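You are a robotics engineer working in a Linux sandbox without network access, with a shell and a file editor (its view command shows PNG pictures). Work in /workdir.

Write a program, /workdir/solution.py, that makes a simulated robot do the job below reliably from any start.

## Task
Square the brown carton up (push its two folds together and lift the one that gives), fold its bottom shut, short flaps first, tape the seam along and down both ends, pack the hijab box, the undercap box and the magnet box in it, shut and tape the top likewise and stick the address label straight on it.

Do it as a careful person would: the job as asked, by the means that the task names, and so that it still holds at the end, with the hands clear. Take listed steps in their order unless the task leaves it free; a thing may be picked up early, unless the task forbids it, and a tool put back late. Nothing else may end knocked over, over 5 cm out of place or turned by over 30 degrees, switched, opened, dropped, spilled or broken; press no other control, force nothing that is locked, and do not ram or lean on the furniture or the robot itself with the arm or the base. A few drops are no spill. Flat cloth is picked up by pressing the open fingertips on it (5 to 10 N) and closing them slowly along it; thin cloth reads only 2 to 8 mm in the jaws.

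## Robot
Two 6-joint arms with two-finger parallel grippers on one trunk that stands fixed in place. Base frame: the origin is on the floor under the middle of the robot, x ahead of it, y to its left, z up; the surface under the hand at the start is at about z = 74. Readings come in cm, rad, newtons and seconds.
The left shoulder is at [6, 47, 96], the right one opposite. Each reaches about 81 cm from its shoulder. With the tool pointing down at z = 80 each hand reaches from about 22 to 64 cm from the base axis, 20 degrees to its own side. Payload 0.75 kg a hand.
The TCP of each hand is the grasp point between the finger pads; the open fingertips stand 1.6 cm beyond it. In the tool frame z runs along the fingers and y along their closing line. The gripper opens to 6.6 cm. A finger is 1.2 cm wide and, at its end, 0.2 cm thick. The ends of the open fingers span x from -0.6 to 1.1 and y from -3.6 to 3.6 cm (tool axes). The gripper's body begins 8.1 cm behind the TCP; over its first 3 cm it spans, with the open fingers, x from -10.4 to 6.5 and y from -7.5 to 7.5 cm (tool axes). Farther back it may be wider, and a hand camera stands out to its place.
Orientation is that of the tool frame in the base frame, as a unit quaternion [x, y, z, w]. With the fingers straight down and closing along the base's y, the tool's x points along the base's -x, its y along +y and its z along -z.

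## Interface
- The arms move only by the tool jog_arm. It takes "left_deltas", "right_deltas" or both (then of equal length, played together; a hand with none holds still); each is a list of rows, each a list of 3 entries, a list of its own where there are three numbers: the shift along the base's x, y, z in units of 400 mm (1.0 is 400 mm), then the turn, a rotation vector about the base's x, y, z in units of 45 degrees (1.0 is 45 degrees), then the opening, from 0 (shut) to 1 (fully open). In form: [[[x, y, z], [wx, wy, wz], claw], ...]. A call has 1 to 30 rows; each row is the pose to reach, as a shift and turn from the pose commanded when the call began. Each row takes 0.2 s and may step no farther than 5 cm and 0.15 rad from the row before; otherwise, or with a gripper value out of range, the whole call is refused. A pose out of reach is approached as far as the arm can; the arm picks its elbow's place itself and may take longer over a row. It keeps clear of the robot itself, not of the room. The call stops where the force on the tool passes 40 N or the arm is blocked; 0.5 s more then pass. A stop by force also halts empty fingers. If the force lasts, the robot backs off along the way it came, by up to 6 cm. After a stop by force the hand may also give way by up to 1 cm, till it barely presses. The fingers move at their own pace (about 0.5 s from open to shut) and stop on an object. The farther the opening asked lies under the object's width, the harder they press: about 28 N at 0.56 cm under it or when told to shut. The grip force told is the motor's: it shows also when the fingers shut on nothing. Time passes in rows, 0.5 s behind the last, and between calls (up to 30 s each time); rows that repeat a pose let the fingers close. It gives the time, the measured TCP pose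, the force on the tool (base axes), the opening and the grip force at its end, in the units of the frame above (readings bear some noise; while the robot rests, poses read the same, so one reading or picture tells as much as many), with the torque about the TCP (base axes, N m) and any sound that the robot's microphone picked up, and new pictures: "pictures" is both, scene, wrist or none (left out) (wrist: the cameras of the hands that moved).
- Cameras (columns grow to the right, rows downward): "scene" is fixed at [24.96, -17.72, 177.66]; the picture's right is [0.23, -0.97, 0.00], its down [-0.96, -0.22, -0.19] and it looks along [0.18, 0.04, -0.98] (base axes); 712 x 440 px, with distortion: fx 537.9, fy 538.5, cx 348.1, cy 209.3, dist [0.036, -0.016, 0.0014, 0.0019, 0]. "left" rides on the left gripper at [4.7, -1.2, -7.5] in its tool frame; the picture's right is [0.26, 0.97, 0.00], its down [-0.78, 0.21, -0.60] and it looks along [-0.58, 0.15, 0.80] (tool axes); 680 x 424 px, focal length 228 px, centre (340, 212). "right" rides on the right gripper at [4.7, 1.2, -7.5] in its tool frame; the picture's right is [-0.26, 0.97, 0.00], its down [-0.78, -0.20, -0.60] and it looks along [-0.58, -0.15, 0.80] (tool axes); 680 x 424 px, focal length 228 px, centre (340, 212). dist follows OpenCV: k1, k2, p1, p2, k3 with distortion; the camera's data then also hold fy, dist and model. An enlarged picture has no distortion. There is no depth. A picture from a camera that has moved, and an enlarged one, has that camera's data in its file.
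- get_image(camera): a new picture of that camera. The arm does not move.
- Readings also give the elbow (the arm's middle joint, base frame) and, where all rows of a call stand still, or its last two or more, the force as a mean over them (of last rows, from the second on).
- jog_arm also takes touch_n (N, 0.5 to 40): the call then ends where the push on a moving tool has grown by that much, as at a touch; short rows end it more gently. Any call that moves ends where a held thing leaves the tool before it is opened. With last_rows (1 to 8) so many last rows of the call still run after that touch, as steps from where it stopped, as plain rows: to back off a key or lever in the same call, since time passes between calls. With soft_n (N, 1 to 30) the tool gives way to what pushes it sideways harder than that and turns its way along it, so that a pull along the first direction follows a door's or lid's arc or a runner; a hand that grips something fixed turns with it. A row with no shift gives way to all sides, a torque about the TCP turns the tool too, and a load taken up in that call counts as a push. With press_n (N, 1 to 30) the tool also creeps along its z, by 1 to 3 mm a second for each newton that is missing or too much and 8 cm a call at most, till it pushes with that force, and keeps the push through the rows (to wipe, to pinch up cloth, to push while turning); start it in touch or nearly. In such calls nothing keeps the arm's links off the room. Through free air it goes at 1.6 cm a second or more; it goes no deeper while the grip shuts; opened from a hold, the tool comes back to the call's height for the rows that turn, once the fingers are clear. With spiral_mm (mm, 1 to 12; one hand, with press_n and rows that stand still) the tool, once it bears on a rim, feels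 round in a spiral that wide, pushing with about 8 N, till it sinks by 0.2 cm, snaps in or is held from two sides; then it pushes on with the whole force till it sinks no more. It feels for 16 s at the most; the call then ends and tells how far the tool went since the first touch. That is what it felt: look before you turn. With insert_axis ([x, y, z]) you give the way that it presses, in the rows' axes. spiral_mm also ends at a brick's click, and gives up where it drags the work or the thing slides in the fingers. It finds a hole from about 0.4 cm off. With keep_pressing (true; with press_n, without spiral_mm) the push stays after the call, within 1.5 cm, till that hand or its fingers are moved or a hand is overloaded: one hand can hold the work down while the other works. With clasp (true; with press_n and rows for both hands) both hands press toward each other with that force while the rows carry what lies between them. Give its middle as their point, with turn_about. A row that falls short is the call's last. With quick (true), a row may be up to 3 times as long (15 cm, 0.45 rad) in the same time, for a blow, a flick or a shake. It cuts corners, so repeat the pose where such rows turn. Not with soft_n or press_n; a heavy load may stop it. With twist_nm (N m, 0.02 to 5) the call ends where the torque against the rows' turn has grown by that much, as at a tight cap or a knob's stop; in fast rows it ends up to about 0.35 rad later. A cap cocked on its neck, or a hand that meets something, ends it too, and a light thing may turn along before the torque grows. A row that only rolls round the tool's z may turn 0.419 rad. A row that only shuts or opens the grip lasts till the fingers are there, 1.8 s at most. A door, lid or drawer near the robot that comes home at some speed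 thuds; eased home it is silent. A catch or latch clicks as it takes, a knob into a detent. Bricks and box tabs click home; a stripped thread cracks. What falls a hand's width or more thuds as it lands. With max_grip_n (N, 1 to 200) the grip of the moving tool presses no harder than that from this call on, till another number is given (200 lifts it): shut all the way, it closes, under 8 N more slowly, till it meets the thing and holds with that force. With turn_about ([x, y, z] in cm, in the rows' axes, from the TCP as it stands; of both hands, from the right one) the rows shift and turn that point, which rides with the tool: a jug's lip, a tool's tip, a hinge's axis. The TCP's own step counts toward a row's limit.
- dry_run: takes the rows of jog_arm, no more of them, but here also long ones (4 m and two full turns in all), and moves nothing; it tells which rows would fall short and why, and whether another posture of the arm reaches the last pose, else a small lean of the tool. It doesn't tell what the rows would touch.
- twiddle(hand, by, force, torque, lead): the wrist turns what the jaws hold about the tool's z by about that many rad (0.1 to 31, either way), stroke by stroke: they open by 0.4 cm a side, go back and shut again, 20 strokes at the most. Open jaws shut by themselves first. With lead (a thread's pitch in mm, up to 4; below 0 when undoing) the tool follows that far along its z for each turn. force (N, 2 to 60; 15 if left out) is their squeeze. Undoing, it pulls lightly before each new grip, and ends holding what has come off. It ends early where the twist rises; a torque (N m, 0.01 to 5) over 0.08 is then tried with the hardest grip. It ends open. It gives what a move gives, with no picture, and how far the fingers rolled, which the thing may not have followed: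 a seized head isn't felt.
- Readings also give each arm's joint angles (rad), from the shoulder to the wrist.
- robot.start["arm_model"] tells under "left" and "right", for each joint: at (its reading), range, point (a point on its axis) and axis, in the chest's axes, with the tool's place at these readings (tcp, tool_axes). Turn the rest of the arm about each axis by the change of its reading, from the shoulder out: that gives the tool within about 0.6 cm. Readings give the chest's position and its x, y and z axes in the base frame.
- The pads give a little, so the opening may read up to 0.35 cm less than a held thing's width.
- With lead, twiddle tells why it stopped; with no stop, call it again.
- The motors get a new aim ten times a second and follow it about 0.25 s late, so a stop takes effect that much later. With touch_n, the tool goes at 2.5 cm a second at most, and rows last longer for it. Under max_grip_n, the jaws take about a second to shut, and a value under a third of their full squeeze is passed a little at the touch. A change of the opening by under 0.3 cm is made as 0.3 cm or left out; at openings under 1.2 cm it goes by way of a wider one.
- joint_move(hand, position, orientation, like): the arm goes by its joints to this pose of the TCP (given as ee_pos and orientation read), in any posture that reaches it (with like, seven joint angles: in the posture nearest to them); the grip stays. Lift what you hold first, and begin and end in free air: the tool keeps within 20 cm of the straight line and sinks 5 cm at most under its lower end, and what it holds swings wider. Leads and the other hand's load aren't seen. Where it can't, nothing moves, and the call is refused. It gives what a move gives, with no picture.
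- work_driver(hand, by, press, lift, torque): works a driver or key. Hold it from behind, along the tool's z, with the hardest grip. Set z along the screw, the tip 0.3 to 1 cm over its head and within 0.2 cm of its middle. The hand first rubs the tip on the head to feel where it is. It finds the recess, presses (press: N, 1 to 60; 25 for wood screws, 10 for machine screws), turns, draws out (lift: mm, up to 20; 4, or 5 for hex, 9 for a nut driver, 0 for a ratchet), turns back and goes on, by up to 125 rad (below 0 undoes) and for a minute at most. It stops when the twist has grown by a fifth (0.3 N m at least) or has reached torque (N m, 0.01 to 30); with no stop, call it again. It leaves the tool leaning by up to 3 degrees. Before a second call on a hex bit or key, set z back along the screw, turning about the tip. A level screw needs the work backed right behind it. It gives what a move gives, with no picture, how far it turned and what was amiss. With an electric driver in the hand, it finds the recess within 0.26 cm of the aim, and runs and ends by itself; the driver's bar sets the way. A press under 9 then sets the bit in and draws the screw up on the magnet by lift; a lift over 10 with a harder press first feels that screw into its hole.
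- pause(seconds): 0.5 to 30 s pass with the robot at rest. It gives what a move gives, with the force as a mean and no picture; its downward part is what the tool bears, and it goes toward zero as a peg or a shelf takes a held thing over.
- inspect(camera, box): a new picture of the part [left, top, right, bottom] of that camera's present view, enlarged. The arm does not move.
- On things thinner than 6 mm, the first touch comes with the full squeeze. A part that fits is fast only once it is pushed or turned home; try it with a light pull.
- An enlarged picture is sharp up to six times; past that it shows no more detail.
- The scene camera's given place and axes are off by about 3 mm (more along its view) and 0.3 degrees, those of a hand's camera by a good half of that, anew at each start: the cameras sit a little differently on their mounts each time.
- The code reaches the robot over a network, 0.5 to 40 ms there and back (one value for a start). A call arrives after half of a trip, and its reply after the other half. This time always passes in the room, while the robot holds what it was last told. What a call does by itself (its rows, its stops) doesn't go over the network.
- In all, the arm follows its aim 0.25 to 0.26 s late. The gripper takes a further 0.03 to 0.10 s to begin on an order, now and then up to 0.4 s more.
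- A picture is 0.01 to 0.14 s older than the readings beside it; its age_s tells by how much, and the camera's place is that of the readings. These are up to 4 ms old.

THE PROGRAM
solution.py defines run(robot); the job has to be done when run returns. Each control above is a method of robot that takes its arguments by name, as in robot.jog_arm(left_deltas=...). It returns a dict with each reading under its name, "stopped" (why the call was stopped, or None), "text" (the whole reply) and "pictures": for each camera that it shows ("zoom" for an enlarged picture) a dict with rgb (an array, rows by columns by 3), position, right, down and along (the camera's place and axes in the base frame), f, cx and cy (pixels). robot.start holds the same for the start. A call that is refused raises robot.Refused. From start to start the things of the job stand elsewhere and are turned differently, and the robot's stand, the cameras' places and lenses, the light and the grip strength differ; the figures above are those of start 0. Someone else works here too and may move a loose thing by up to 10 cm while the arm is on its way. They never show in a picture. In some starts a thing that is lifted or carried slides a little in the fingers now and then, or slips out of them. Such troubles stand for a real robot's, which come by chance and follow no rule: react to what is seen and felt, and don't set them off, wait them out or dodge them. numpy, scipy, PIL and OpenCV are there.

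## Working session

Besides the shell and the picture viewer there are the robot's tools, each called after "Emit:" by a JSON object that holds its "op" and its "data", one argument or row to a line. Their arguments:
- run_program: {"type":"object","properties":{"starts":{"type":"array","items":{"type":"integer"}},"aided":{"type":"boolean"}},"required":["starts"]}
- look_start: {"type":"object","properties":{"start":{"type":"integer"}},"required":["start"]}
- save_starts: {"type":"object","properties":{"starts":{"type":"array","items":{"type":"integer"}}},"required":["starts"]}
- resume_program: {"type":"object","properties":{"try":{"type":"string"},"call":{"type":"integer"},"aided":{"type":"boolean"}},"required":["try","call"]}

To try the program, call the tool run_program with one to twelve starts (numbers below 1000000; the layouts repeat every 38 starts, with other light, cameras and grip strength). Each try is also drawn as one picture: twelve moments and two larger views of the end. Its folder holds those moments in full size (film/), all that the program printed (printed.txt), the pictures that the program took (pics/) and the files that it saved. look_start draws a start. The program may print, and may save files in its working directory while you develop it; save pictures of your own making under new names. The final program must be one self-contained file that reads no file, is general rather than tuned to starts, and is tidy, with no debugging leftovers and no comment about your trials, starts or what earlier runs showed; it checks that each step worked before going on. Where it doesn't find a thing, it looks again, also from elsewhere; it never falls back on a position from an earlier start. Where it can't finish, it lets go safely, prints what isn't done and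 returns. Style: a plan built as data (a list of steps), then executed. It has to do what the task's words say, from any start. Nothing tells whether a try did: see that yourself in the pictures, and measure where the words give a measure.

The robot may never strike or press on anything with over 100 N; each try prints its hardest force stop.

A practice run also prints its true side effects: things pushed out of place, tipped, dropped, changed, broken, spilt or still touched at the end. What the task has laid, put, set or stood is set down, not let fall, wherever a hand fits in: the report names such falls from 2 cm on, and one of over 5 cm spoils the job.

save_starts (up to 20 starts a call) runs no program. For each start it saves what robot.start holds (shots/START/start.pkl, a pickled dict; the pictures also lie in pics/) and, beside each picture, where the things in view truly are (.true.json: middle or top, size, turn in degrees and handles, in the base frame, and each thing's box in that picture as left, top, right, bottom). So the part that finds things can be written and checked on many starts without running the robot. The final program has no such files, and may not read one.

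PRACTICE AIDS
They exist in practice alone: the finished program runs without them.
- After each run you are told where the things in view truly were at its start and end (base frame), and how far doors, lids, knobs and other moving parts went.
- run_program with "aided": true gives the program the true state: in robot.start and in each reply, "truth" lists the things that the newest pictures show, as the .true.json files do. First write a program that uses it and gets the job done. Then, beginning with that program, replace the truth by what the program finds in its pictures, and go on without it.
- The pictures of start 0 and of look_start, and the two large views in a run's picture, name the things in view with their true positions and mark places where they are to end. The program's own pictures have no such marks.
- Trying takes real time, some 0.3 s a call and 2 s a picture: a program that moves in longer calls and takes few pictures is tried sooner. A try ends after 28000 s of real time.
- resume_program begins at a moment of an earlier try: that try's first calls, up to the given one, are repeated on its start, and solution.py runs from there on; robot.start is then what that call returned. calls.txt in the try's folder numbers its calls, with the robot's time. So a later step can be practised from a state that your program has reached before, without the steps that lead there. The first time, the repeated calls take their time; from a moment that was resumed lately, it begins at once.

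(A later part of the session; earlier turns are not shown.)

```bash
cd /workdir; cat src/40_job.py; cat dev/harness.py; cat dev/r4.py
```

```text
# --------------------------------------------------------------------------------------------
# Looking around
# --------------------------------------------------------------------------------------------

WORK_AREA = grid((30, 62), (-58, 32), TABLE + 3, 4).reshape(-1, 3)


def shadow(hand, pose, eye, points):
    """The share of the points that an arm at this pose hides from the eye."""
    _, _, joints = chain(hand, postures(hand, pose)[0])
    parts = [(a + (b - a) * share, 5.5) for a, b in ((joints[1], joints[2]), (joints[2], joints[3]))
             for share in (0.25, 0.5, 0.75, 1)]
    parts += [(pose.p - back * pose.R[:, 2], radius) for back, radius in ((2, 5), (10, 10))]
    rays = (points - eye) / np.linalg.norm(points - eye, axis=1, keepdims=True)
    return np.any([np.linalg.norm(np.cross(rays, centre - eye), axis=1) < radius
                   for centre, radius in parts], axis=0).mean()


def rest_pose(hand, eye, points):
    """A high pose near the shoulder from which the arm hides the least of the points."""
    def pose(swing):
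        way = heading(MIRROR[hand] * swing)
        return tip_at(SHOULDER[hand] + 25 * way + 9 * Z, lean(way, 0))

    return pose(min((25, 10, -10, -35, -60, -85, 55, 85), key=lambda swing:
                    shadow(hand, pose(swing), eye, points) + abs(swing - 25) / 5000))


def camera_pose(hand, eye, target, top):
    """The pose that puts a hand's camera at eye, looking at target, its fingers toward top."""
    side = MIRROR[hand]
    right, along = unit((-0.26 * side, 0.97, 0)), unit((-0.58, -0.15 * side, 0.8))
    sight = unit(target - eye)
    across = unit(np.cross(top, sight))
    R = (np.column_stack([across, np.cross(sight, across), sight])
         @ np.array([right, np.cross(along, right), along]))
    R = matrix(rotvec(R))
    return Pose(eye - R @ (4.7, 1.2 * side, -7.5), R)


def fingertip_offset(view, pose):
    """How far the tip of the shut fingers is seen from where the readings put it, or None."""
    tip, (x, _, z) = pose.p + TIP * pose.R[:, 2], pose.R.T
    sight = unit(tip - view.eye)
    ahead = unit(z - (z @ sight) * sight)
    aside = np.cross(sight, ahead)
    patch = grid((-4.5, 3), (-3.5, 3.5), 0, 0.05)
    grey = np.maximum(view.robot(), view.likeness(GREY))
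    grey = view.sample(grey, tip + patch[..., :1] * ahead + patch[..., 1:2] * aside) > 0.5
    labels, _ = ndimage.label(ndimage.binary_opening(grey, np.ones((5, 5))))
    finger = patch[np.isin(labels, labels[0][labels[0] > 0])]
    if not len(finger) or finger[:, 0].max() > 2.5:
        return None
    end = finger[:, 0].max()
    last = finger[finger[:, 0] > end - 1.0]
    if np.ptp(last[:, 1]) > 2.6:
        return None
    return (end + 0.3 - 0.6 * abs(x @ ahead)) * ahead + last[:, 1].mean() * aside


class Job:
    """The robot, and what it knows about the things on the table."""

    def __init__(self, robot):
        self.robot, self.room = robot, Room()
        self.body = Body(robot, self.room)
        self.left, self.right = self.body.arms
        self.camera_error = (ZERO, ZERO)
        self.scene = View(robot.start['pictures']['scene'])
        self.carton = self.gun = self.label = self.rim = self.flaps = None
        self.squaring = self.standing = None
        self.boxes = {}

    def look(self):
        self.scene = View(self.robot.get_image(camera='scene')['pictures']['scene'], *self.camera_error)
        return self.scene

    def zoom(self, point, radius):
        """An enlarged scene picture round a point."""
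        size = self.scene.size
        half = np.minimum(radius * self.scene.scale(point) * size / size[1], size / 2)
        middle = np.clip(self.scene.project(point), half, size - half)
        box = np.r_[middle - half, middle + half].round().astype(int).tolist()
        picture = self.robot.inspect(camera='scene', box=box)['pictures']['zoom']
        return View(picture, *self.camera_error, self.scene.balance)

    def wrist_view(self, arm):
        picture = self.robot.get_image(camera=arm.hand)['pictures'][arm.hand]
        twist, eye = arm.pose.R @ arm.reported.R.T, vec(*picture['position'])
        return View(picture, arm.pose.p + twist @ (eye - arm.reported.p) - eye, rotvec(twist))

    def stand_clear(self, points=WORK_AREA, arms=None):
        """Takes the arms out of the scene camera's sight of the points."""
        rests = {arm: rest_pose(arm.hand, self.scene.eye, points) for arm in arms or self.body.arms}
        rests = {arm: pose for arm, pose in rests.items() if norm(pose.p - arm.goal.p) > 0.5}
        if rests:
            self.body.travel([rests])

    def views(self, point, radius, wide=False):
        """Ever new views of a part of the table: from the scene camera, then from a hand."""
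        self.stand_clear(point + grid((-radius, radius), (-radius, radius), 0, 3).reshape(-1, 3))
        if wide:
            yield self.look()
        else:
            yield self.zoom(point, 1.2 * radius)
        arm = self.left if point[1] > -3 else self.right
        for swing in (0, 50, -50):
            way = heading(bearing(point - SHOULDER[arm.hand]) + swing)
            poses = [camera_pose(arm.hand, point - back * way + 27 * Z, point + 6 * way, Z)
                     for back in (6, 12, 18, 24)]
            poses = [pose._replace(grip=1) for pose in poses
                     if best_posture(arm.hand, [pose])[1] > 0
                     and self.room.clearance(outer_points(pose._replace(grip=1))) > 3]
            if poses and not len(arm.extent):
                self.body.reach(arm, poses[0])
                self.body.go(arm, Pose())
                yield self.wrist_view(arm)

    def find(self, name, finder, point, radius, wide=False):
        for view in self.views(point, radius, wide):
            found = finder(view)
            if found:
                return found
        raise Trouble(f'the {name} is not to be seen')


class Calibration:
    """A Kalman filter for the offsets of the arms' joints and the error of the scene camera."""

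    JOINTS = {'left': slice(0, 6), 'right': slice(6, 12)}
    SHIFT, TWIST = slice(12, 15), slice(15, 18)

    def __init__(self):
        self.state = np.zeros(18)
        joints = np.radians([2, 1.5, 2, 4.5, 3, 2])
        self.spread = np.diag(np.r_[joints, joints, [0.35] * 3, [0.005] * 3] ** 2)
        # With the fingers straight down, the readings place the tool well.
        for hand, out in itertools.product(self.JOINTS, (25, 50)):
            q = postures(hand, Pose(SHOULDER[hand] + vec(out, 0, -18), lean(X, 0)))[0]
            rows = np.zeros((3, 18))
            rows[:, self.JOINTS[hand]] = jacobian(hand, q)[:3]
            self.update(rows / 0.35, np.zeros(3))

    def rows(self, hand, q, eye):
        """How the fingertip's place in the picture depends on the state, in units of its noise."""
        pose = chain(hand, q)[0]
        sight = pose.p + TIP * pose.R[:, 2] - eye
        rows = np.zeros((3, 18))
        rows[:, self.JOINTS[hand]] = jacobian(hand, q, TIP * Z)[:3]
        rows[:, self.SHIFT], rows[:, self.TWIST] = -np.eye(3), np.cross(sight, np.eye(3)).T
        return (np.eye(3) - np.outer(unit(sight), unit(sight))) @ rows / 0.15

    def surprise(self, rows):
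        return rows @ self.spread @ rows.T + np.eye(len(rows))

    def update(self, rows, error):
        """Takes in a measurement, unless it is too far from what was expected."""
        weight = np.linalg.inv(self.surprise(rows))
        if error @ weight @ error > 25:
            return False
        gain = self.spread @ rows.T @ weight
        self.state, self.spread = self.state + gain @ error, self.spread - gain @ rows @ self.spread
        return True


def showing_poses(job, arm):
    """Poses that show the shut fingers to the scene camera against plain wood."""
    scene, wood, options = job.scene, job.scene.likeness(WOOD), []
    around = grid((-3, 3), (-3, 3), 0, 0.4).reshape(-1, 3)
    for x, y, up, swing, tilt in itertools.product((34, 41, 48), range(-35, 26, 6), (13, 24),
                                                   (-55, -25, 0, 25, 55), (45, 68)):
        tip = vec(x, y, TABLE + up)
        pose = tip_at(tip, lean(heading(bearing(tip - SHOULDER[arm.hand]) + swing), tilt), 0)
        q = postures(arm.hand, pose)[0]
        if (slack(arm.hand, pose) > 5 and abs(unit(tip - scene.eye) @ pose.R[:, 2]) < 0.5
                and q[WRIST_BEND] > 0.3 and best_posture(arm.hand, [pose])[1] > 0.1
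                and outer_points(pose)[:, 0].max() < 56
                and scene.sample(wood, tip + around).min() > 0.5):
            options.append((pose, q))
    return options


def calibrate(job):
    """Shows the fingertips to the scene camera to learn how far the readings are off."""
    calibration = Calibration()
    for arm in job.body.arms:
        job.stand_clear()
        options, sightings = showing_poses(job, arm), 0
        for _ in range(min(9, len(options))):
            gains = [np.linalg.det(calibration.surprise(calibration.rows(arm.hand, q, job.scene.eye)))
                     for _, q in options]
            pose, _ = options.pop(int(np.argmax(gains)))
            job.body.reach(arm, pose)
            job.body.go(arm, Pose())
            view = job.zoom(pose.p, 8)
            offset = fingertip_offset(view, arm.pose)
            if offset is not None:
                sightings += calibration.update(calibration.rows(arm.hand, arm.joints, view.eye),
                                                offset / 0.15)
            for each in job.body.arms:
                each.offsets = calibration.state[calibration.JOINTS[each.hand]]
            job.camera_error = calibration.state[calibration.SHIFT], calibration.state[calibration.TWIST]
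            if sightings == 5:
                break
        if sightings < 2:
            raise Trouble(f'the scene camera does not show the {arm.hand} fingertips')


def find_flat_carton(job):
    job.carton = job.find('flat carton', lambda view: fit_flat_carton(view, Place(42, -14, -90), 16, 42),
                          vec(43, -20, TABLE), 22, wide=True)
    job.room.blocks['carton'] = Block(job.carton.shifted(WIDTH / 2), LENGTH + WIDTH, 2 * TUBE, 1.3)


def note_box(job, box, place):
    job.boxes[box] = place
    job.room.blocks[box.name] = Block(place, *box.size)


def find_box(job, box):
    if box in job.boxes:
        point, radius = job.boxes[box].at(), 16
    else:
        point, radius = vec(45, 15, TABLE), 22
    note_box(job, box, job.find(box.name, lambda view: spot_box(view, box), point, radius, wide=True))


def find_boxes(job):
    for box in job.boxes:
        find_box(job, box)


def find_gun(job):
    guess = job.gun or Place(50, -50, 5)
    job.gun = job.find('tape gun', lambda view: fit_gun(view, guess, 16, 32), guess.at(), 18, wide=True)
    note_gun(job)


def note_gun(job):
    job.room.blocks['gun'] = Block(job.gun.shifted(6.5, -0.5), 19, 12.5, 5.8)
    job.room.blocks['gun handle'] = Block(job.gun.shifted(-8.8, -1.8), 13.5, 3.2, 4.2)


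def find_label(job):
    point = job.label.at() if job.label else vec(60, 18, TABLE)
    job.label = job.find('address label', spot_label, point + FEEDER_HEIGHT * Z, 16, wide=True)
    job.room.blocks['feeder'] = Block(job.label.shifted(2.6), 12, 12, FEEDER_HEIGHT)
    job.room.blocks['label'] = Block(job.label, *LABEL_SIZE, FEEDER_HEIGHT)


def chart_table(job):
    """Finds the table's near edge, and what else stands on it."""
    job.stand_clear()
    view, room = job.look(), job.room
    cells = room.cells()
    wood = view.sample(view.likeness(WOOD), cells) > 0.5
    lanes = wood[:, (cells[0, :, 1] > -50) & (cells[0, :, 1] < 25)]
    step = ndimage.correlate1d(lanes.mean(axis=1), [-1, -1, -1, 1, 1, 1])[:50]
    room.edge = float(cells[np.argmax(step), 0, 0])
    known = np.any([hidden(block.place.local(cells), block.place.local(view.eye),
                           cuboid((block.length + 2.5, block.width + 2.5, block.height + 0.5)))
                    for block in room.blocks.values()], axis=0)
    seen = (view.sample(view.robot(), cells, outside=1.0) < 0.3) & (cells[..., 0] > room.edge + 1)
    bare = view.sample(view.likeness(BARE_TABLE), cells) > 0.5
    clutter = ndimage.binary_closing(~bare, iterations=2) & seen & ~known
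    clutter = ndimage.binary_opening(ndimage.binary_fill_holes(clutter), np.ones((3, 3)))
    clutter &= (cells[..., 1] > job.gun.y - 4) | (cells[..., 0] > job.gun.x + 20)
    free = ndimage.binary_closing(bare | known, iterations=1) & (cells[..., 0] > room.edge) & ~clutter
    sheets = ndimage.binary_closing(view.sample(view.likeness(WHITE), cells) > 0.5, iterations=3)
    room.chart(clutter, ndimage.binary_opening(sheets & clutter, iterations=6), free)


def survey(job):
    job.stand_clear()
    job.look()
    calibrate(job)
    find_flat_carton(job)
    find_gun(job)
    find_label(job)
    for box in BOXES:
        find_box(job, box)
    chart_table(job)
import pickle,time,json,sys,traceback,os,glob
np.set_printoptions(precision=2, suppress=True, linewidth=160)
LOGF=None
def log(*a):
    global LOGF
    LOGF=LOGF or open('log.txt','w'); print(*a,file=LOGF,flush=True)
class Proxy:
    def __init__(s,robot,calls=0): s._r=robot; s.start=robot.start; s.Refused=robot.Refused; s.calls=calls; s.truth={}; s.time=robot.start.get('time',0); s._note(robot.start)
    def _note(s,r):
        if r.get('truth'):
            s.newest=r['truth']
            for t in r['truth']: s.truth[t['name']]=dict(t,call=s.calls)
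        s.time=r.get('time',s.time)
    def __getattr__(s,name):
        f=getattr(s._r,name)
        def call(**k):
            s.calls+=1; r=f(**k); s._note(r)
            x=' | '.join(l for l in r['text'].split('\n') if l and not l.startswith(('time','left_','right_','chest','left joints allow','right joints allow','stop')))
            if name in('jog_arm','joint_move','pause') and (r.get('stopped') or x): log(f'   !! call {s.calls}',r.get('stopped') or '',x[:200])
            return r
        return call
def pack_state(o):
    return o
def save_job(job,tag):
    r=job.robot; job.robot=job.body.robot=None; wm=job.body.__dict__.pop('move',None)
    mod=sys.modules.get(Job.__module__)
    try:
        import io
        class P(pickle.Pickler):
            def persistent_id(s,o):
                if isinstance(o,type) and globals().get(o.__name__) is o and o.__module__==Job.__module__: return o.__name__
                if callable(o) and getattr(o,'__name__',None) and globals().get(o.__name__) is o and getattr(o,'__module__',None)==Job.__module__: return o.__name__
        with open(f'state_{tag}.pkl','wb') as f: P(f).dump((r.calls,job))
    finally:
        job.robot=job.body.robot=r
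        if wm: job.body.move=wm
    log(f'== saved {tag} call {r.calls} t={r.time:.0f}')
def load_job(robot,run,tag):
    class U(pickle.Unpickler):
        def persistent_load(s,n): return globals()[n]
    d=sorted(glob.glob(f'/workdir/runs/{run}*'))[0]
    calls,job=U(open(f'{d}/state_{tag}.pkl','rb')).load()
    job.robot=job.body.robot=Proxy(robot,calls); return job
def tr(job,name):
    return job.robot.truth.get(name)

def truth_carton(job):
    o={t['name'][13:] or 'front wall':t for t in job.robot.newest if t['name'].startswith('brown') and 'centre' in t}
    ang={''.join(w[0] for w in k.split()):round(t['now']) for k,t in o.items() if 'now' in t}
    P=None; f=o.get('front wall')
    if f and f['centre'][2]<75: P=Place(*f['centre'][:2],f['yaw'])
    elif f and job.carton:
        yaw=job.carton.yaw+wrap(f['yaw']-job.carton.yaw,180); c=vec(*f['centre']); n=heading(yaw+90)
        P=Place(*(c+n*7.55*np.sign((job.carton.at()-c)@n))[:2],yaw)
    return P,ang,f and (f['centre'][2],f['tilt'])
def spy(name,show):
    f=globals()[name]
    def g(*a,**k):
        t=time.time(); r=f(*a,**k); log('  ',name,show(r,*a),f'{time.time()-t:.1f}s'); return r
    g.__name__=name; globals()[name]=g
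JOB=[None]
def rnd(x): return None if x is None else np.round(np.array(x,float),1).tolist()
def keep(kind,view,**k):
    job=JOB[0]; os.makedirs('views',exist_ok=True)
    pickle.dump(dict(kind=kind,rgb=view.rgb,eye=view.eye,axes=view.axes,focal=view.focal,centre=view.centre,lens=view.lens,balance=view.balance,truth=job.robot.newest,**k),open(f'views/{job.robot.calls:04d}_{kind}.pkl','wb'))
def spies(job):
    JOB[0]=job
    def tc(): P,a,z=truth_carton(job); return f'TRUE {rnd(P)} {a} {z}'
    def flat(r,view,*a): return f'{rnd(r)} TRUE {rnd(truth_carton(job)[0])}'
    def lying(r,view,guess,reach,angles): keep('lying',view,guess=tuple(guess),reach=reach,angles=list(angles),true=rnd(truth_carton(job)[0])); return f'{r and (rnd(r[0]),r[1])} {tc()}'
    def standing(r,view,rim,guess,flaps,reach): keep('standing',view,rim=rim,guess=tuple(guess),flaps=tuple(flaps),reach=reach,true=rnd(truth_carton(job)[0])); return f'{r and (rnd(r[0]),tuple(r[1]))} {tc()}'
    spy('fit_flat_carton',flat); spy('fit_lying_carton',lying); spy('fit_standing_carton',standing)
def steps(job,*fs):
    for f in fs:
        name=getattr(f,'__name__',None) or f.func.__name__
        log('>>',name,f'call {job.robot.calls} t={job.robot.time:.0f}')
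        try: f(job)
        except Exception as e:
            log(traceback.format_exc()[-700:]); print('FAILED',name,repr(e)); save_job(job,'fail'); return False
        save_job(job,f'{job.robot.calls}')
    return True
def watch(job,fn):
    m=job.body.move
    def move(*a,**k):
        r=m(*a,**k); fn(); return r
    job.body.move=move
def wrist_zoom(job,arm,point,px=60):
    v=job.wrist_view(arm); c=v.project(point); b=np.r_[c-(px*1.6,px),c+(px*1.6,px)]; b=np.clip(b,0,np.r_[v.size,v.size])
    job.robot.inspect(camera=arm.hand,box=b.round().astype(int).tolist())
class Done(Exception): pass
def run(robot):
    job=load_job(robot,'077','115'); spies(job); job.flaps=OPEN
    body, place, hinge = job.body, job.carton, job.rim - 0.35
    def fn():
        job.look(); P,ang,z=truth_carton(job)
        log(job.robot.calls,round(job.robot.time),rnd(P),{k:v for k,v in ang.items() if k in('lbf','rbf')},[round(a.opening,2) for a in body.arms],[round(a.place()[2]-TABLE-hinge,2) for a in body.arms])
    def at(inward, up, push_in=0, push_down=0, grip=1.0):
        def pose(side):
            way = side * place.u
            R = turn(np.cross(way, Z), 8 * (side > 0)) @ lean(place.n, 20)
            return tip_at(place.at(0, 3, hinge + up) + (inward - END + 0.2) * way, R, grip,
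                          push_in * way - push_down * Z)
        return each_side(job, pose)
    body.travel([at(-7, 10), at(1.4, -2.8)])
    body.move([at(-7, 6)])
    body.settle(job.left, job.right)
    body.move([at(-4.5, 5.7), at(-3.4, 5.5, 2), at(-1, 4.5, 2, 2), at(1, 2.7, 1, 3),
               at(1.6, 0.5, 0, 3), at(1.4, -2.8, 0, 3)], speed=1.5)
    for wait in (1,10,30,120):
        spans = {arm: min(OPENING, 0.55 + (TABLE + hinge + 0.4 - arm.place()[2])
                          * math.tan(math.radians(180 - 133))) for arm in body.arms}
        body.move([{arm: at(span / 2 - 0.2, -2.8, 0, 2, 1 + (span / OPENING - 1) * share)[arm]
                    for arm, span in spans.items()} for share in (0.3, 0.6, 1)], hold=4, may_stop=True)
        log('held',wait); fn()
        for k in range(max(1,wait//30)): body.wait(min(wait,30))
        fn()
        body.move([at(1.2, -2.8)], hold=2, may_stop=True)
        body.move([at(1.2, 3.5)], speed=2); log('free'); fn(); body.wait(10); fn()
        body.move([at(1.6, 0.5, 0, 3), at(1.4, -2.8, 0, 3)], speed=1.5)
```

```bash
cd /workdir; cat src/50_carton.py
```

```text
# --------------------------------------------------------------------------------------------
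# Making up the carton
# --------------------------------------------------------------------------------------------

SQUARE_ANGLES = range(60, 121, 3)
MOVABLE = ['carton'] + [box.name for box in BOXES]
TURNING_ROLL, TURNING_TILT = -25, 26
FOLD_GRIP = 0.6
OUTER_FINGER, INNER_FINGER = (vec(0, side * FOLD_GRIP * OPENING / 2, TIP) for side in (-1, 1))


def each_side(job, pose):
    """A waypoint for both hands: pose is given 1 for the left hand and -1 for the right."""
    return {job.left: pose(1), job.right: pose(-1)}


def lifted(waypoint, height):
    return {arm: moved(pose, height * Z) for arm, pose in waypoint.items()}


def note_carton(job, place, height):
    job.carton = place
    half = SIDE - FLAP * sin_cos(min(job.flaps.near, job.flaps.far, 0))[0] if job.rim else TUBE
    job.room.blocks['carton'] = Block(place, 2 * END, 2 * half, height)


def find_lying_carton(job):
    place, angle = job.find('squared carton', lambda view: fit_lying_carton(
        view, job.carton, 8, SQUARE_ANGLES), job.carton.at(up=8), 19)
    note_carton(job, place.shifted(WIDTH / 2 * sin_cos(angle)[1]), WIDTH + 0.5)
    return angle


def find_carton(job, expected=None, reach=8):
    """Finds the standing carton and how its flaps stand."""
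    flaps = expected or job.flaps
    place, job.flaps = job.find('carton', lambda view: fit_standing_carton(
        view, job.rim, job.carton, flaps, reach), job.carton.at(up=job.rim - 3), 18)
    note_carton(job, place, job.rim + FLAP * max(sin_cos(angle)[1] for angle in job.flaps[:4]))


def squaring_poses(job, place):
    """The left fingers as a stop at one fold, and the outer right finger behind the other."""
    lifter = lean(-place.u, 20, 90)
    behind = place.at(LENGTH / 2 + WIDTH + 1.2, -1)
    return {job.left: tip_at(place.at(-LENGTH / 2 - 1, -1), lean(place.u, 36, -90), 0),
            job.right: Pose(behind - lifter @ OUTER_FINGER, lifter, FOLD_GRIP)}


def clasp(job, place, up, roll, tilts, gap=0.0, squeeze=0.0):
    """Both hands with their fingertips on the carton's ends, rolled about its length.

    The tilts, of the left hand and the right, are about the line through the fingertips.
    """
    def pose(side):
        way = side * place.u
        R = turn(-place.u, roll) @ lean(way, 90 - tilts[side < 0])
        return tip_at(place.at(up=up) - (END + 0.05 + gap) * way, R, 0.5, squeeze * way)

    return each_side(job, pose)


def flat_points(place):
    along = (-LENGTH / 2, LENGTH / 2 + WIDTH)
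    return place.world(grid(along, (-TUBE, TUBE), 1, 1.5).reshape(-1, 3))


def hands_points(waypoints):
    return np.vstack([outer_points(pose) for waypoint in waypoints for pose in waypoint.values()])


def squaring_points(job, place):
    """The low points that the carton and the hands take up while it is squared and picked up."""
    hands = [squaring_poses(job, place)] + [clasp(job, place, 8, 0, (22, 22), gap) for gap in (0, 2)]
    leaning = np.vstack([grid((-LENGTH / 2 - up,) * 2, (-TUBE, TUBE), up, 1.5)[0] for up in range(9)])
    return np.vstack([flat_points(place), hands_points(hands), place.world(leaning)])


def squaring_place(job):
    places = [Place(max(40.0, job.room.edge + 9), y, -90) for y in range(-17, -5)]
    return max(places, key=lambda place: (
        min(2.0, job.room.clearance(squaring_points(job, place), MOVABLE)),
        -abs(place.y - min(job.carton.y, -13))))


def standing_places(job):
    """Places where both arms can work on the standing carton, the best first."""
    spots = [(max(x, job.room.edge + 7), y) for x, y in ((38, -4), (37, -6), (36, -8))]
    return sorted((Place(x, y, -42 - 0.3 * x) for x, y in spots), key=lambda place:
                  -min(1.5, job.room.clearance(standing_points(job, place), MOVABLE)))


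def standing_points(job, place):
    """The low points that the standing carton takes up, and the hands that turn it over."""
    hands = [clasp(job, place, up, roll + TURNING_ROLL, (tilt, tilt), gap) for gap in (0, 3)
             for up, roll, tilt in ((10.6, 180, -TURNING_TILT), (7, 0, TURNING_TILT))]
    floor = grid((-END - 1.5, END + 1.5), (-SIDE - 1.5, SIDE + 1.5), 1, 1.5).reshape(-1, 3)
    return np.vstack([place.world(floor), hands_points(hands)])


def sliding_poses(job, place, up=1.1, push=0):
    """Both hands with their fingertips on the flat carton, near its two ends."""
    return {job.left: tip_at(place.at(-6, 0, up), lean(place.u, 36, -90), 0, -push * Z),
            job.right: tip_at(place.at(17, 0, up), lean(-place.u, 15), 0, -push * Z)}


def next_slide(job, start, goal):
    """The hands' poses for a slide, and its end. The right hand alone brings it within reach."""
    def both_reach(place):
        pose = sliding_poses(job, place)[job.left]
        return slack('left', pose) > 6 and job.room.clearance(outer_points(pose), MOVABLE) > 1

    def right_only(place, up=1.1, push=0):
        return {job.right: sliding_poses(job, place.shifted(WIDTH / 2 - 17), up, push)[job.right]}

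    if both_reach(start):
        return partial(sliding_poses, job), goal
    ways = [start.toward(goal, share)._replace(yaw=start.yaw) for share in np.linspace(0, 1, 9)]
    first = next((index for index, place in enumerate(ways) if both_reach(place)), 8)
    return right_only, ways[min(first + 1, 8)]


def slide_flat_carton(job):
    """Slides the flat carton under the fingertips to where both hands can work on it."""
    body, goal = job.body, job.squaring
    for _ in range(6):
        find_flat_carton(job)
        start = job.carton
        if start.near(goal, 1.5, 5):
            return
        hands, end = next_slide(job, start, goal)
        body.travel([hands(start, 5), hands(end)])
        body.settle(*hands(start))
        seen = fit_flat_carton(job.look(), start, 2, 5)
        if seen and seen.near(start, 1, 3):
            body.move([hands(start), hands(start, push=6)], speed=1)
            body.move([hands(start.toward(end, share), push=6) for share in np.linspace(0.2, 1, 5)],
                      speed=1, spin=0.05)
            body.move([hands(end), hands(end, 8)], speed=2)
    raise Trouble('the flat carton does not slide into place')


def on_arc(hinge, u, angle, radius=WIDTH):
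    sin, cos = sin_cos(angle)
    return hinge + radius * (cos * u + sin * Z)


def raise_fold(job, finger_height):
    """Pushes the two folds together and lifts the right one until the carton is square.

    Gives the hinge that the fold turns about, or None if the carton stayed flat.
    """
    body, left, right, u = job.body, job.left, job.right, job.carton.u
    down = squaring_poses(job, job.carton)
    body.travel([lifted(down, 7), down])
    body.move([lifted(down, 1.5)])
    body.settle(left, right)
    seen = fit_flat_carton(job.look(), job.carton, 2, 5)
    if not seen or not seen.near(job.carton, 0.7, 2.5):
        body.move([lifted(down, 8)])
        return None
    right.point = OUTER_FINGER
    body.move([lifted(down, -0.6)], speed=0.6)
    body.move([{left: Pose(left.pose.p - 0.3 * Z), right: Pose(right.pose.p + finger_height * Z)}],
              speed=0.7)
    for _ in range(3):
        body.shift(right, -0.65 * u)
        body.level(right)
    body.shift(right, -1.8 * u, speed=0.7)
    hinge = right.place() - WIDTH * u - 0.52 * Z

    def arc(angle, inward, ahead=0.5):
        return right.at(on_arc(hinge, u, angle, WIDTH - inward) - ahead * u, down[right].R)

    body.go(right, arc(14, 1.8, 0), arc(14, 0, 4), speed=0.6)
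    body.go(right, arc(25, 2.8), arc(40, 2.2), arc(55, 1.6), speed=1.2)
    seen = fit_lying_carton(job.zoom(job.carton.at(4, 0, 6), 22), job.carton, 2, range(2, 80, 4))
    if seen and seen[1] > 30:
        body.go(right, arc(65, 1.4), arc(75, 1.3), arc(86, 1.3), speed=1.2)
        return hinge
    body.go(right, arc(40, 1), arc(20, 0), arc(10, -1), arc(10, -3), speed=1.2)
    body.move([lifted(down, 8)], speed=2)
    right.empty()
    return None


def bend_past_square(job, hinge):
    """Rolls the right hand out of the fold onto the top wall, and leans the carton over with it."""
    body, left, right, place = job.body, job.left, job.right, job.carton
    fold, stop, u = right.place(), left.goal.p, place.u
    angle = math.degrees(math.acos((fold - hinge) @ u / WIDTH))
    body.go(right, right.at(fold, turn(place.n, 6) @ lean(place.n, 0), push=-4 * u - 6 * Z), spin=0.06)
    right.point = INNER_FINGER
    hinge = fold - FOLD_GRIP * OPENING * u + 0.3 * Z - on_arc(ZERO, u, angle)

    def on_top(angle, down, ahead=0.0):
        return right.at(on_arc(hinge, u, angle), turn(place.n, -10) @ lean(place.n, 18),
                        push=-ahead * u - down * Z)

    body.go(right, on_top(angle, 12, 4), spin=0.06)
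    body.go(left, Pose(stop - 2 * u + Z), Pose(stop - 14 * u + 14 * Z))
    body.go(right, on_top(92, 12, 4), on_top(102, 11, 2.5), on_top(112, 9.5, 1), on_top(123, 8),
            on_top(135, 7), speed=1.2)
    body.wait(30)
    body.go(right, on_top(122, 5), on_top(110, 3), on_top(98, 2), on_top(92, 0), speed=1.2)
    body.shift(right, 6 * Z, speed=2)
    right.empty()


def square_up(job):
    for finger_height in (0.88, 0.8, 0.96, 0.88, 0.72, 1.04):
        slide_flat_carton(job)
        hinge = raise_fold(job, finger_height)
        if hinge is not None:
            break
    else:
        raise Trouble('the flat carton does not open')
    bend_past_square(job, hinge)
    note_carton(job, job.carton, WIDTH + 0.5)
    if abs(find_lying_carton(job) - 90) > 13:
        raise Trouble('the carton does not stay square')


def take_carton(job, hold, onward):
    """Brings both hands to the carton's ends and squeezes it. Gives the squeeze to ask for."""
    body, wanted = job.body, 7.0
    path = [lifted(hold(gap=5), 16), lifted(hold(gap=3), 2), hold(gap=2)]
    body.travel(path + onward)
    body.move(path[1:])
    body.settle(job.left, job.right)
    body.move([hold()], speed=1)
    squeeze = wanted
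    for _ in range(4):
        body.move([hold(squeeze=squeeze)], speed=1)
        missing = wanted - (job.right.force() - job.left.force()) @ job.carton.u / 2
        squeeze = float(np.clip(squeeze + 1.1 * missing, 0, wanted + 6))
        if abs(missing) < 1:
            return squeeze
    body.move(path[::-1], speed=2)
    raise Trouble('the hands do not get hold of the carton')


def set_carton_down(job, hold, squeeze):
    job.body.move([lifted(hold(squeeze=squeeze), 2)], speed=1.5)
    job.body.move([hold(squeeze=squeeze), hold(), hold(gap=3)], speed=1)
    job.body.move([lifted(hold(gap=5), 18)], speed=3)


def stand_bottom_up(job):
    """Lifts the squared carton by its ends and stands it on its open top flaps."""
    start, goal = job.carton.shifted(0, -1), job.standing
    over = goal._replace(yaw=start.yaw)

    def carry(squeeze):
        return ([clasp(job, place, 17, 0, (15, 15), squeeze=squeeze) for place in (start, over)]
                + [clasp(job, over, 17, roll, (15 - roll / 6,) * 2, squeeze=squeeze)
                   for roll in range(10, 91, 10)]
                + [clasp(job, over.toward(goal, share), 17, 90, (20 * share, -20 * share),
                         squeeze=squeeze) for share in np.linspace(0.1, 1, 10)])

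    squeeze = take_carton(job, partial(clasp, job, start, 8.0, 0, (22, 22)), carry(0))
    job.body.move(carry(squeeze), speed=2)
    set_carton_down(job, partial(clasp, job, goal, TUBE + 0.6, 90, (20, -20)), squeeze)
    job.rim, job.flaps = BOTTOM_UP, OPEN
    note_carton(job, goal, 2 * TUBE)
    find_carton(job)


def turn_over(job):
    """Lifts the carton by its ends and turns it from its top flaps onto its taped bottom."""
    find_carton(job)
    start, goal = job.carton, job.standing

    def hold(place, up, roll, **options):
        tilt = TURNING_TILT * sin_cos(roll)[1]
        place = place._replace(yaw=place.yaw - 10 * sin_cos(roll)[0])
        return clasp(job, place, up, roll + TURNING_ROLL, (tilt, tilt), **options)

    def carry(squeeze):
        return [hold(start.toward(goal, 1 - roll / 180), 18.5, roll, squeeze=squeeze)
                for roll in range(180, -1, -10)]

    squeeze = take_carton(job, partial(hold, start, 10.8, 180), carry(0))
    job.body.move(carry(squeeze), speed=2)
    set_carton_down(job, partial(hold, goal, 6.2, 0), squeeze)
    job.rim, job.flaps = UPRIGHT, OPEN
    note_carton(job, goal, UPRIGHT + FLAP)
    find_carton(job)


def fold_short_flaps(job, angle=152):
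    """Folds both short flaps in and pinches each against its wall, so that they stay down."""
    body, place, hinge = job.body, job.carton, job.rim - 0.35

    def at(inward, up, push_in=0, push_down=0, grip=1.0):
        def pose(side):
            way = side * place.u
            return tip_at(place.at(0, 3, hinge + up) + (inward - END + 0.2) * way, lean(place.n, 20),
                          grip, push_in * way - push_down * Z)
        return each_side(job, pose)

    body.travel([at(-7, 10), at(1.4, -2.8)])
    body.move([at(-7, 6)])
    body.settle(job.left, job.right)
    body.move([at(-4.5, 5.7), at(-3.4, 5.5, 2), at(-1, 4.5, 2, 2), at(1, 2.7, 1, 3),
               at(1.6, 0.5, 0, 3), at(1.4, -2.8, 0, 3)], speed=1.5)
    spans = {arm: min(OPENING, 0.55 + (TABLE + hinge + 0.4 - arm.place()[2])
                      * math.tan(math.radians(180 - angle))) for arm in body.arms}
    body.move([{arm: at(span / 2 - 0.2, -2.8, 0, 2, 1 + (span / OPENING - 1) * share)[arm]
                for arm, span in spans.items()} for share in (0.3, 0.6, 1)], hold=4, may_stop=True)
    body.wait(10)
    body.move([at(1.2, -2.8)], hold=2, may_stop=True)
    body.move([at(1.2, 2), at(-5, 11)], speed=2)
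    find_carton(job, SHORT_FOLDED)
    if min(job.flaps.left, job.flaps.right) < 60:
        raise Trouble('the short flaps do not stay down')


def on_long_flaps(job, angle, sense, gap=0.0):
    """The shut fingers of both hands at the long flaps, and the ways in which they push.

    sense is 1 to fold the flaps in and -1 to spread them.
    """
    place, (sin, cos) = job.carton, sin_cos(angle)

    def pose(side):
        inward = -side * place.n
        along, way = sin * inward + cos * Z, sense * (cos * inward - sin * Z)
        swing, tilt, offset = (-30, 55 - 9 * max(sin, 0), 1.5) if side > 0 else (115, 35, 0)
        tip = place.at(offset, 0, job.rim) - SIDE * inward + 5.6 * along - (gap + 0.15 + 0.45 * cos) * way
        return tip_at(tip, lean(heading(place.yaw + swing), tilt, -90 * side), 0, way)

    return each_side(job, pose)


def pushing(waypoint, forces):
    return {arm: pose._replace(push=forces.get(arm, 0) * pose.push) for arm, pose in waypoint.items()}


def bend_long_flaps(job, first, last, rest):
    """Turns both long flaps at once, pushing as hard as it takes to keep up with them.

    The hands leave them at the angle rest. Tells whether the flaps gave way.
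    """
    body, sense = job.body, np.sign(last - first)

    def beside(angle, gap=0.0):
        return pushing(on_long_flaps(job, angle, sense, gap), {})

    body.travel([lifted(beside(first, 3.5), 6), beside(first, 3.5), beside(first), beside(last)])
    body.move([beside(first, 3.5)])
    body.settle(job.left, job.right)
    body.move([beside(first, 0.3)], speed=1.5)
    forces = dict.fromkeys(body.arms, 4.5)
    for angle in np.linspace(first + 12 * sense, last, math.ceil(abs(last - first) / 14)):
        waypoint = on_long_flaps(job, angle, sense)
        for _ in range(3):
            free = body.move([pushing(waypoint, forces)], speed=1.5, may_stop=True)
            lags = {arm: (pose.p - arm.pose.p) @ pose.push for arm, pose in waypoint.items()}
            for arm, pose in waypoint.items():
                more = np.clip(0.7 * lags[arm] / arm.give(pose.push), -2.5, 2.5)
                forces[arm] = float(np.clip(forces[arm] + more, 0, 10))
            if max(lags.values()) < 0.7 or not free:
                break
        if sum(lags.values()) > 3 or not free:
            body.move([beside(first, 3.5), lifted(beside(first, 3.5), 6)], speed=1.5)
            return False
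    body.wait(10)
    body.move([beside(angle) for angle in np.linspace(last, rest, 7)] + [lifted(beside(rest, 1), 6)],
              speed=1.5)
    return True


def fold_long_flaps(job):
    folded = bend_long_flaps(job, min(job.flaps.near, job.flaps.far, 0), 90, 20)
    find_carton(job, AJAR if folded else None)
    if not folded or min(job.flaps.near, job.flaps.far) < 30:
        raise Trouble('the long flaps do not fold down')


def spread_long_flaps(job):
    """Bends the long flaps outward, so that the hand that packs fits between them."""
    bend_long_flaps(job, 0, -76, -10)
    find_carton(job, Flaps(-SPREAD, 0, -SPREAD, 0))
    if max(job.flaps.near, job.flaps.far) > -20:
        raise Trouble('the long flaps do not stay spread')
```

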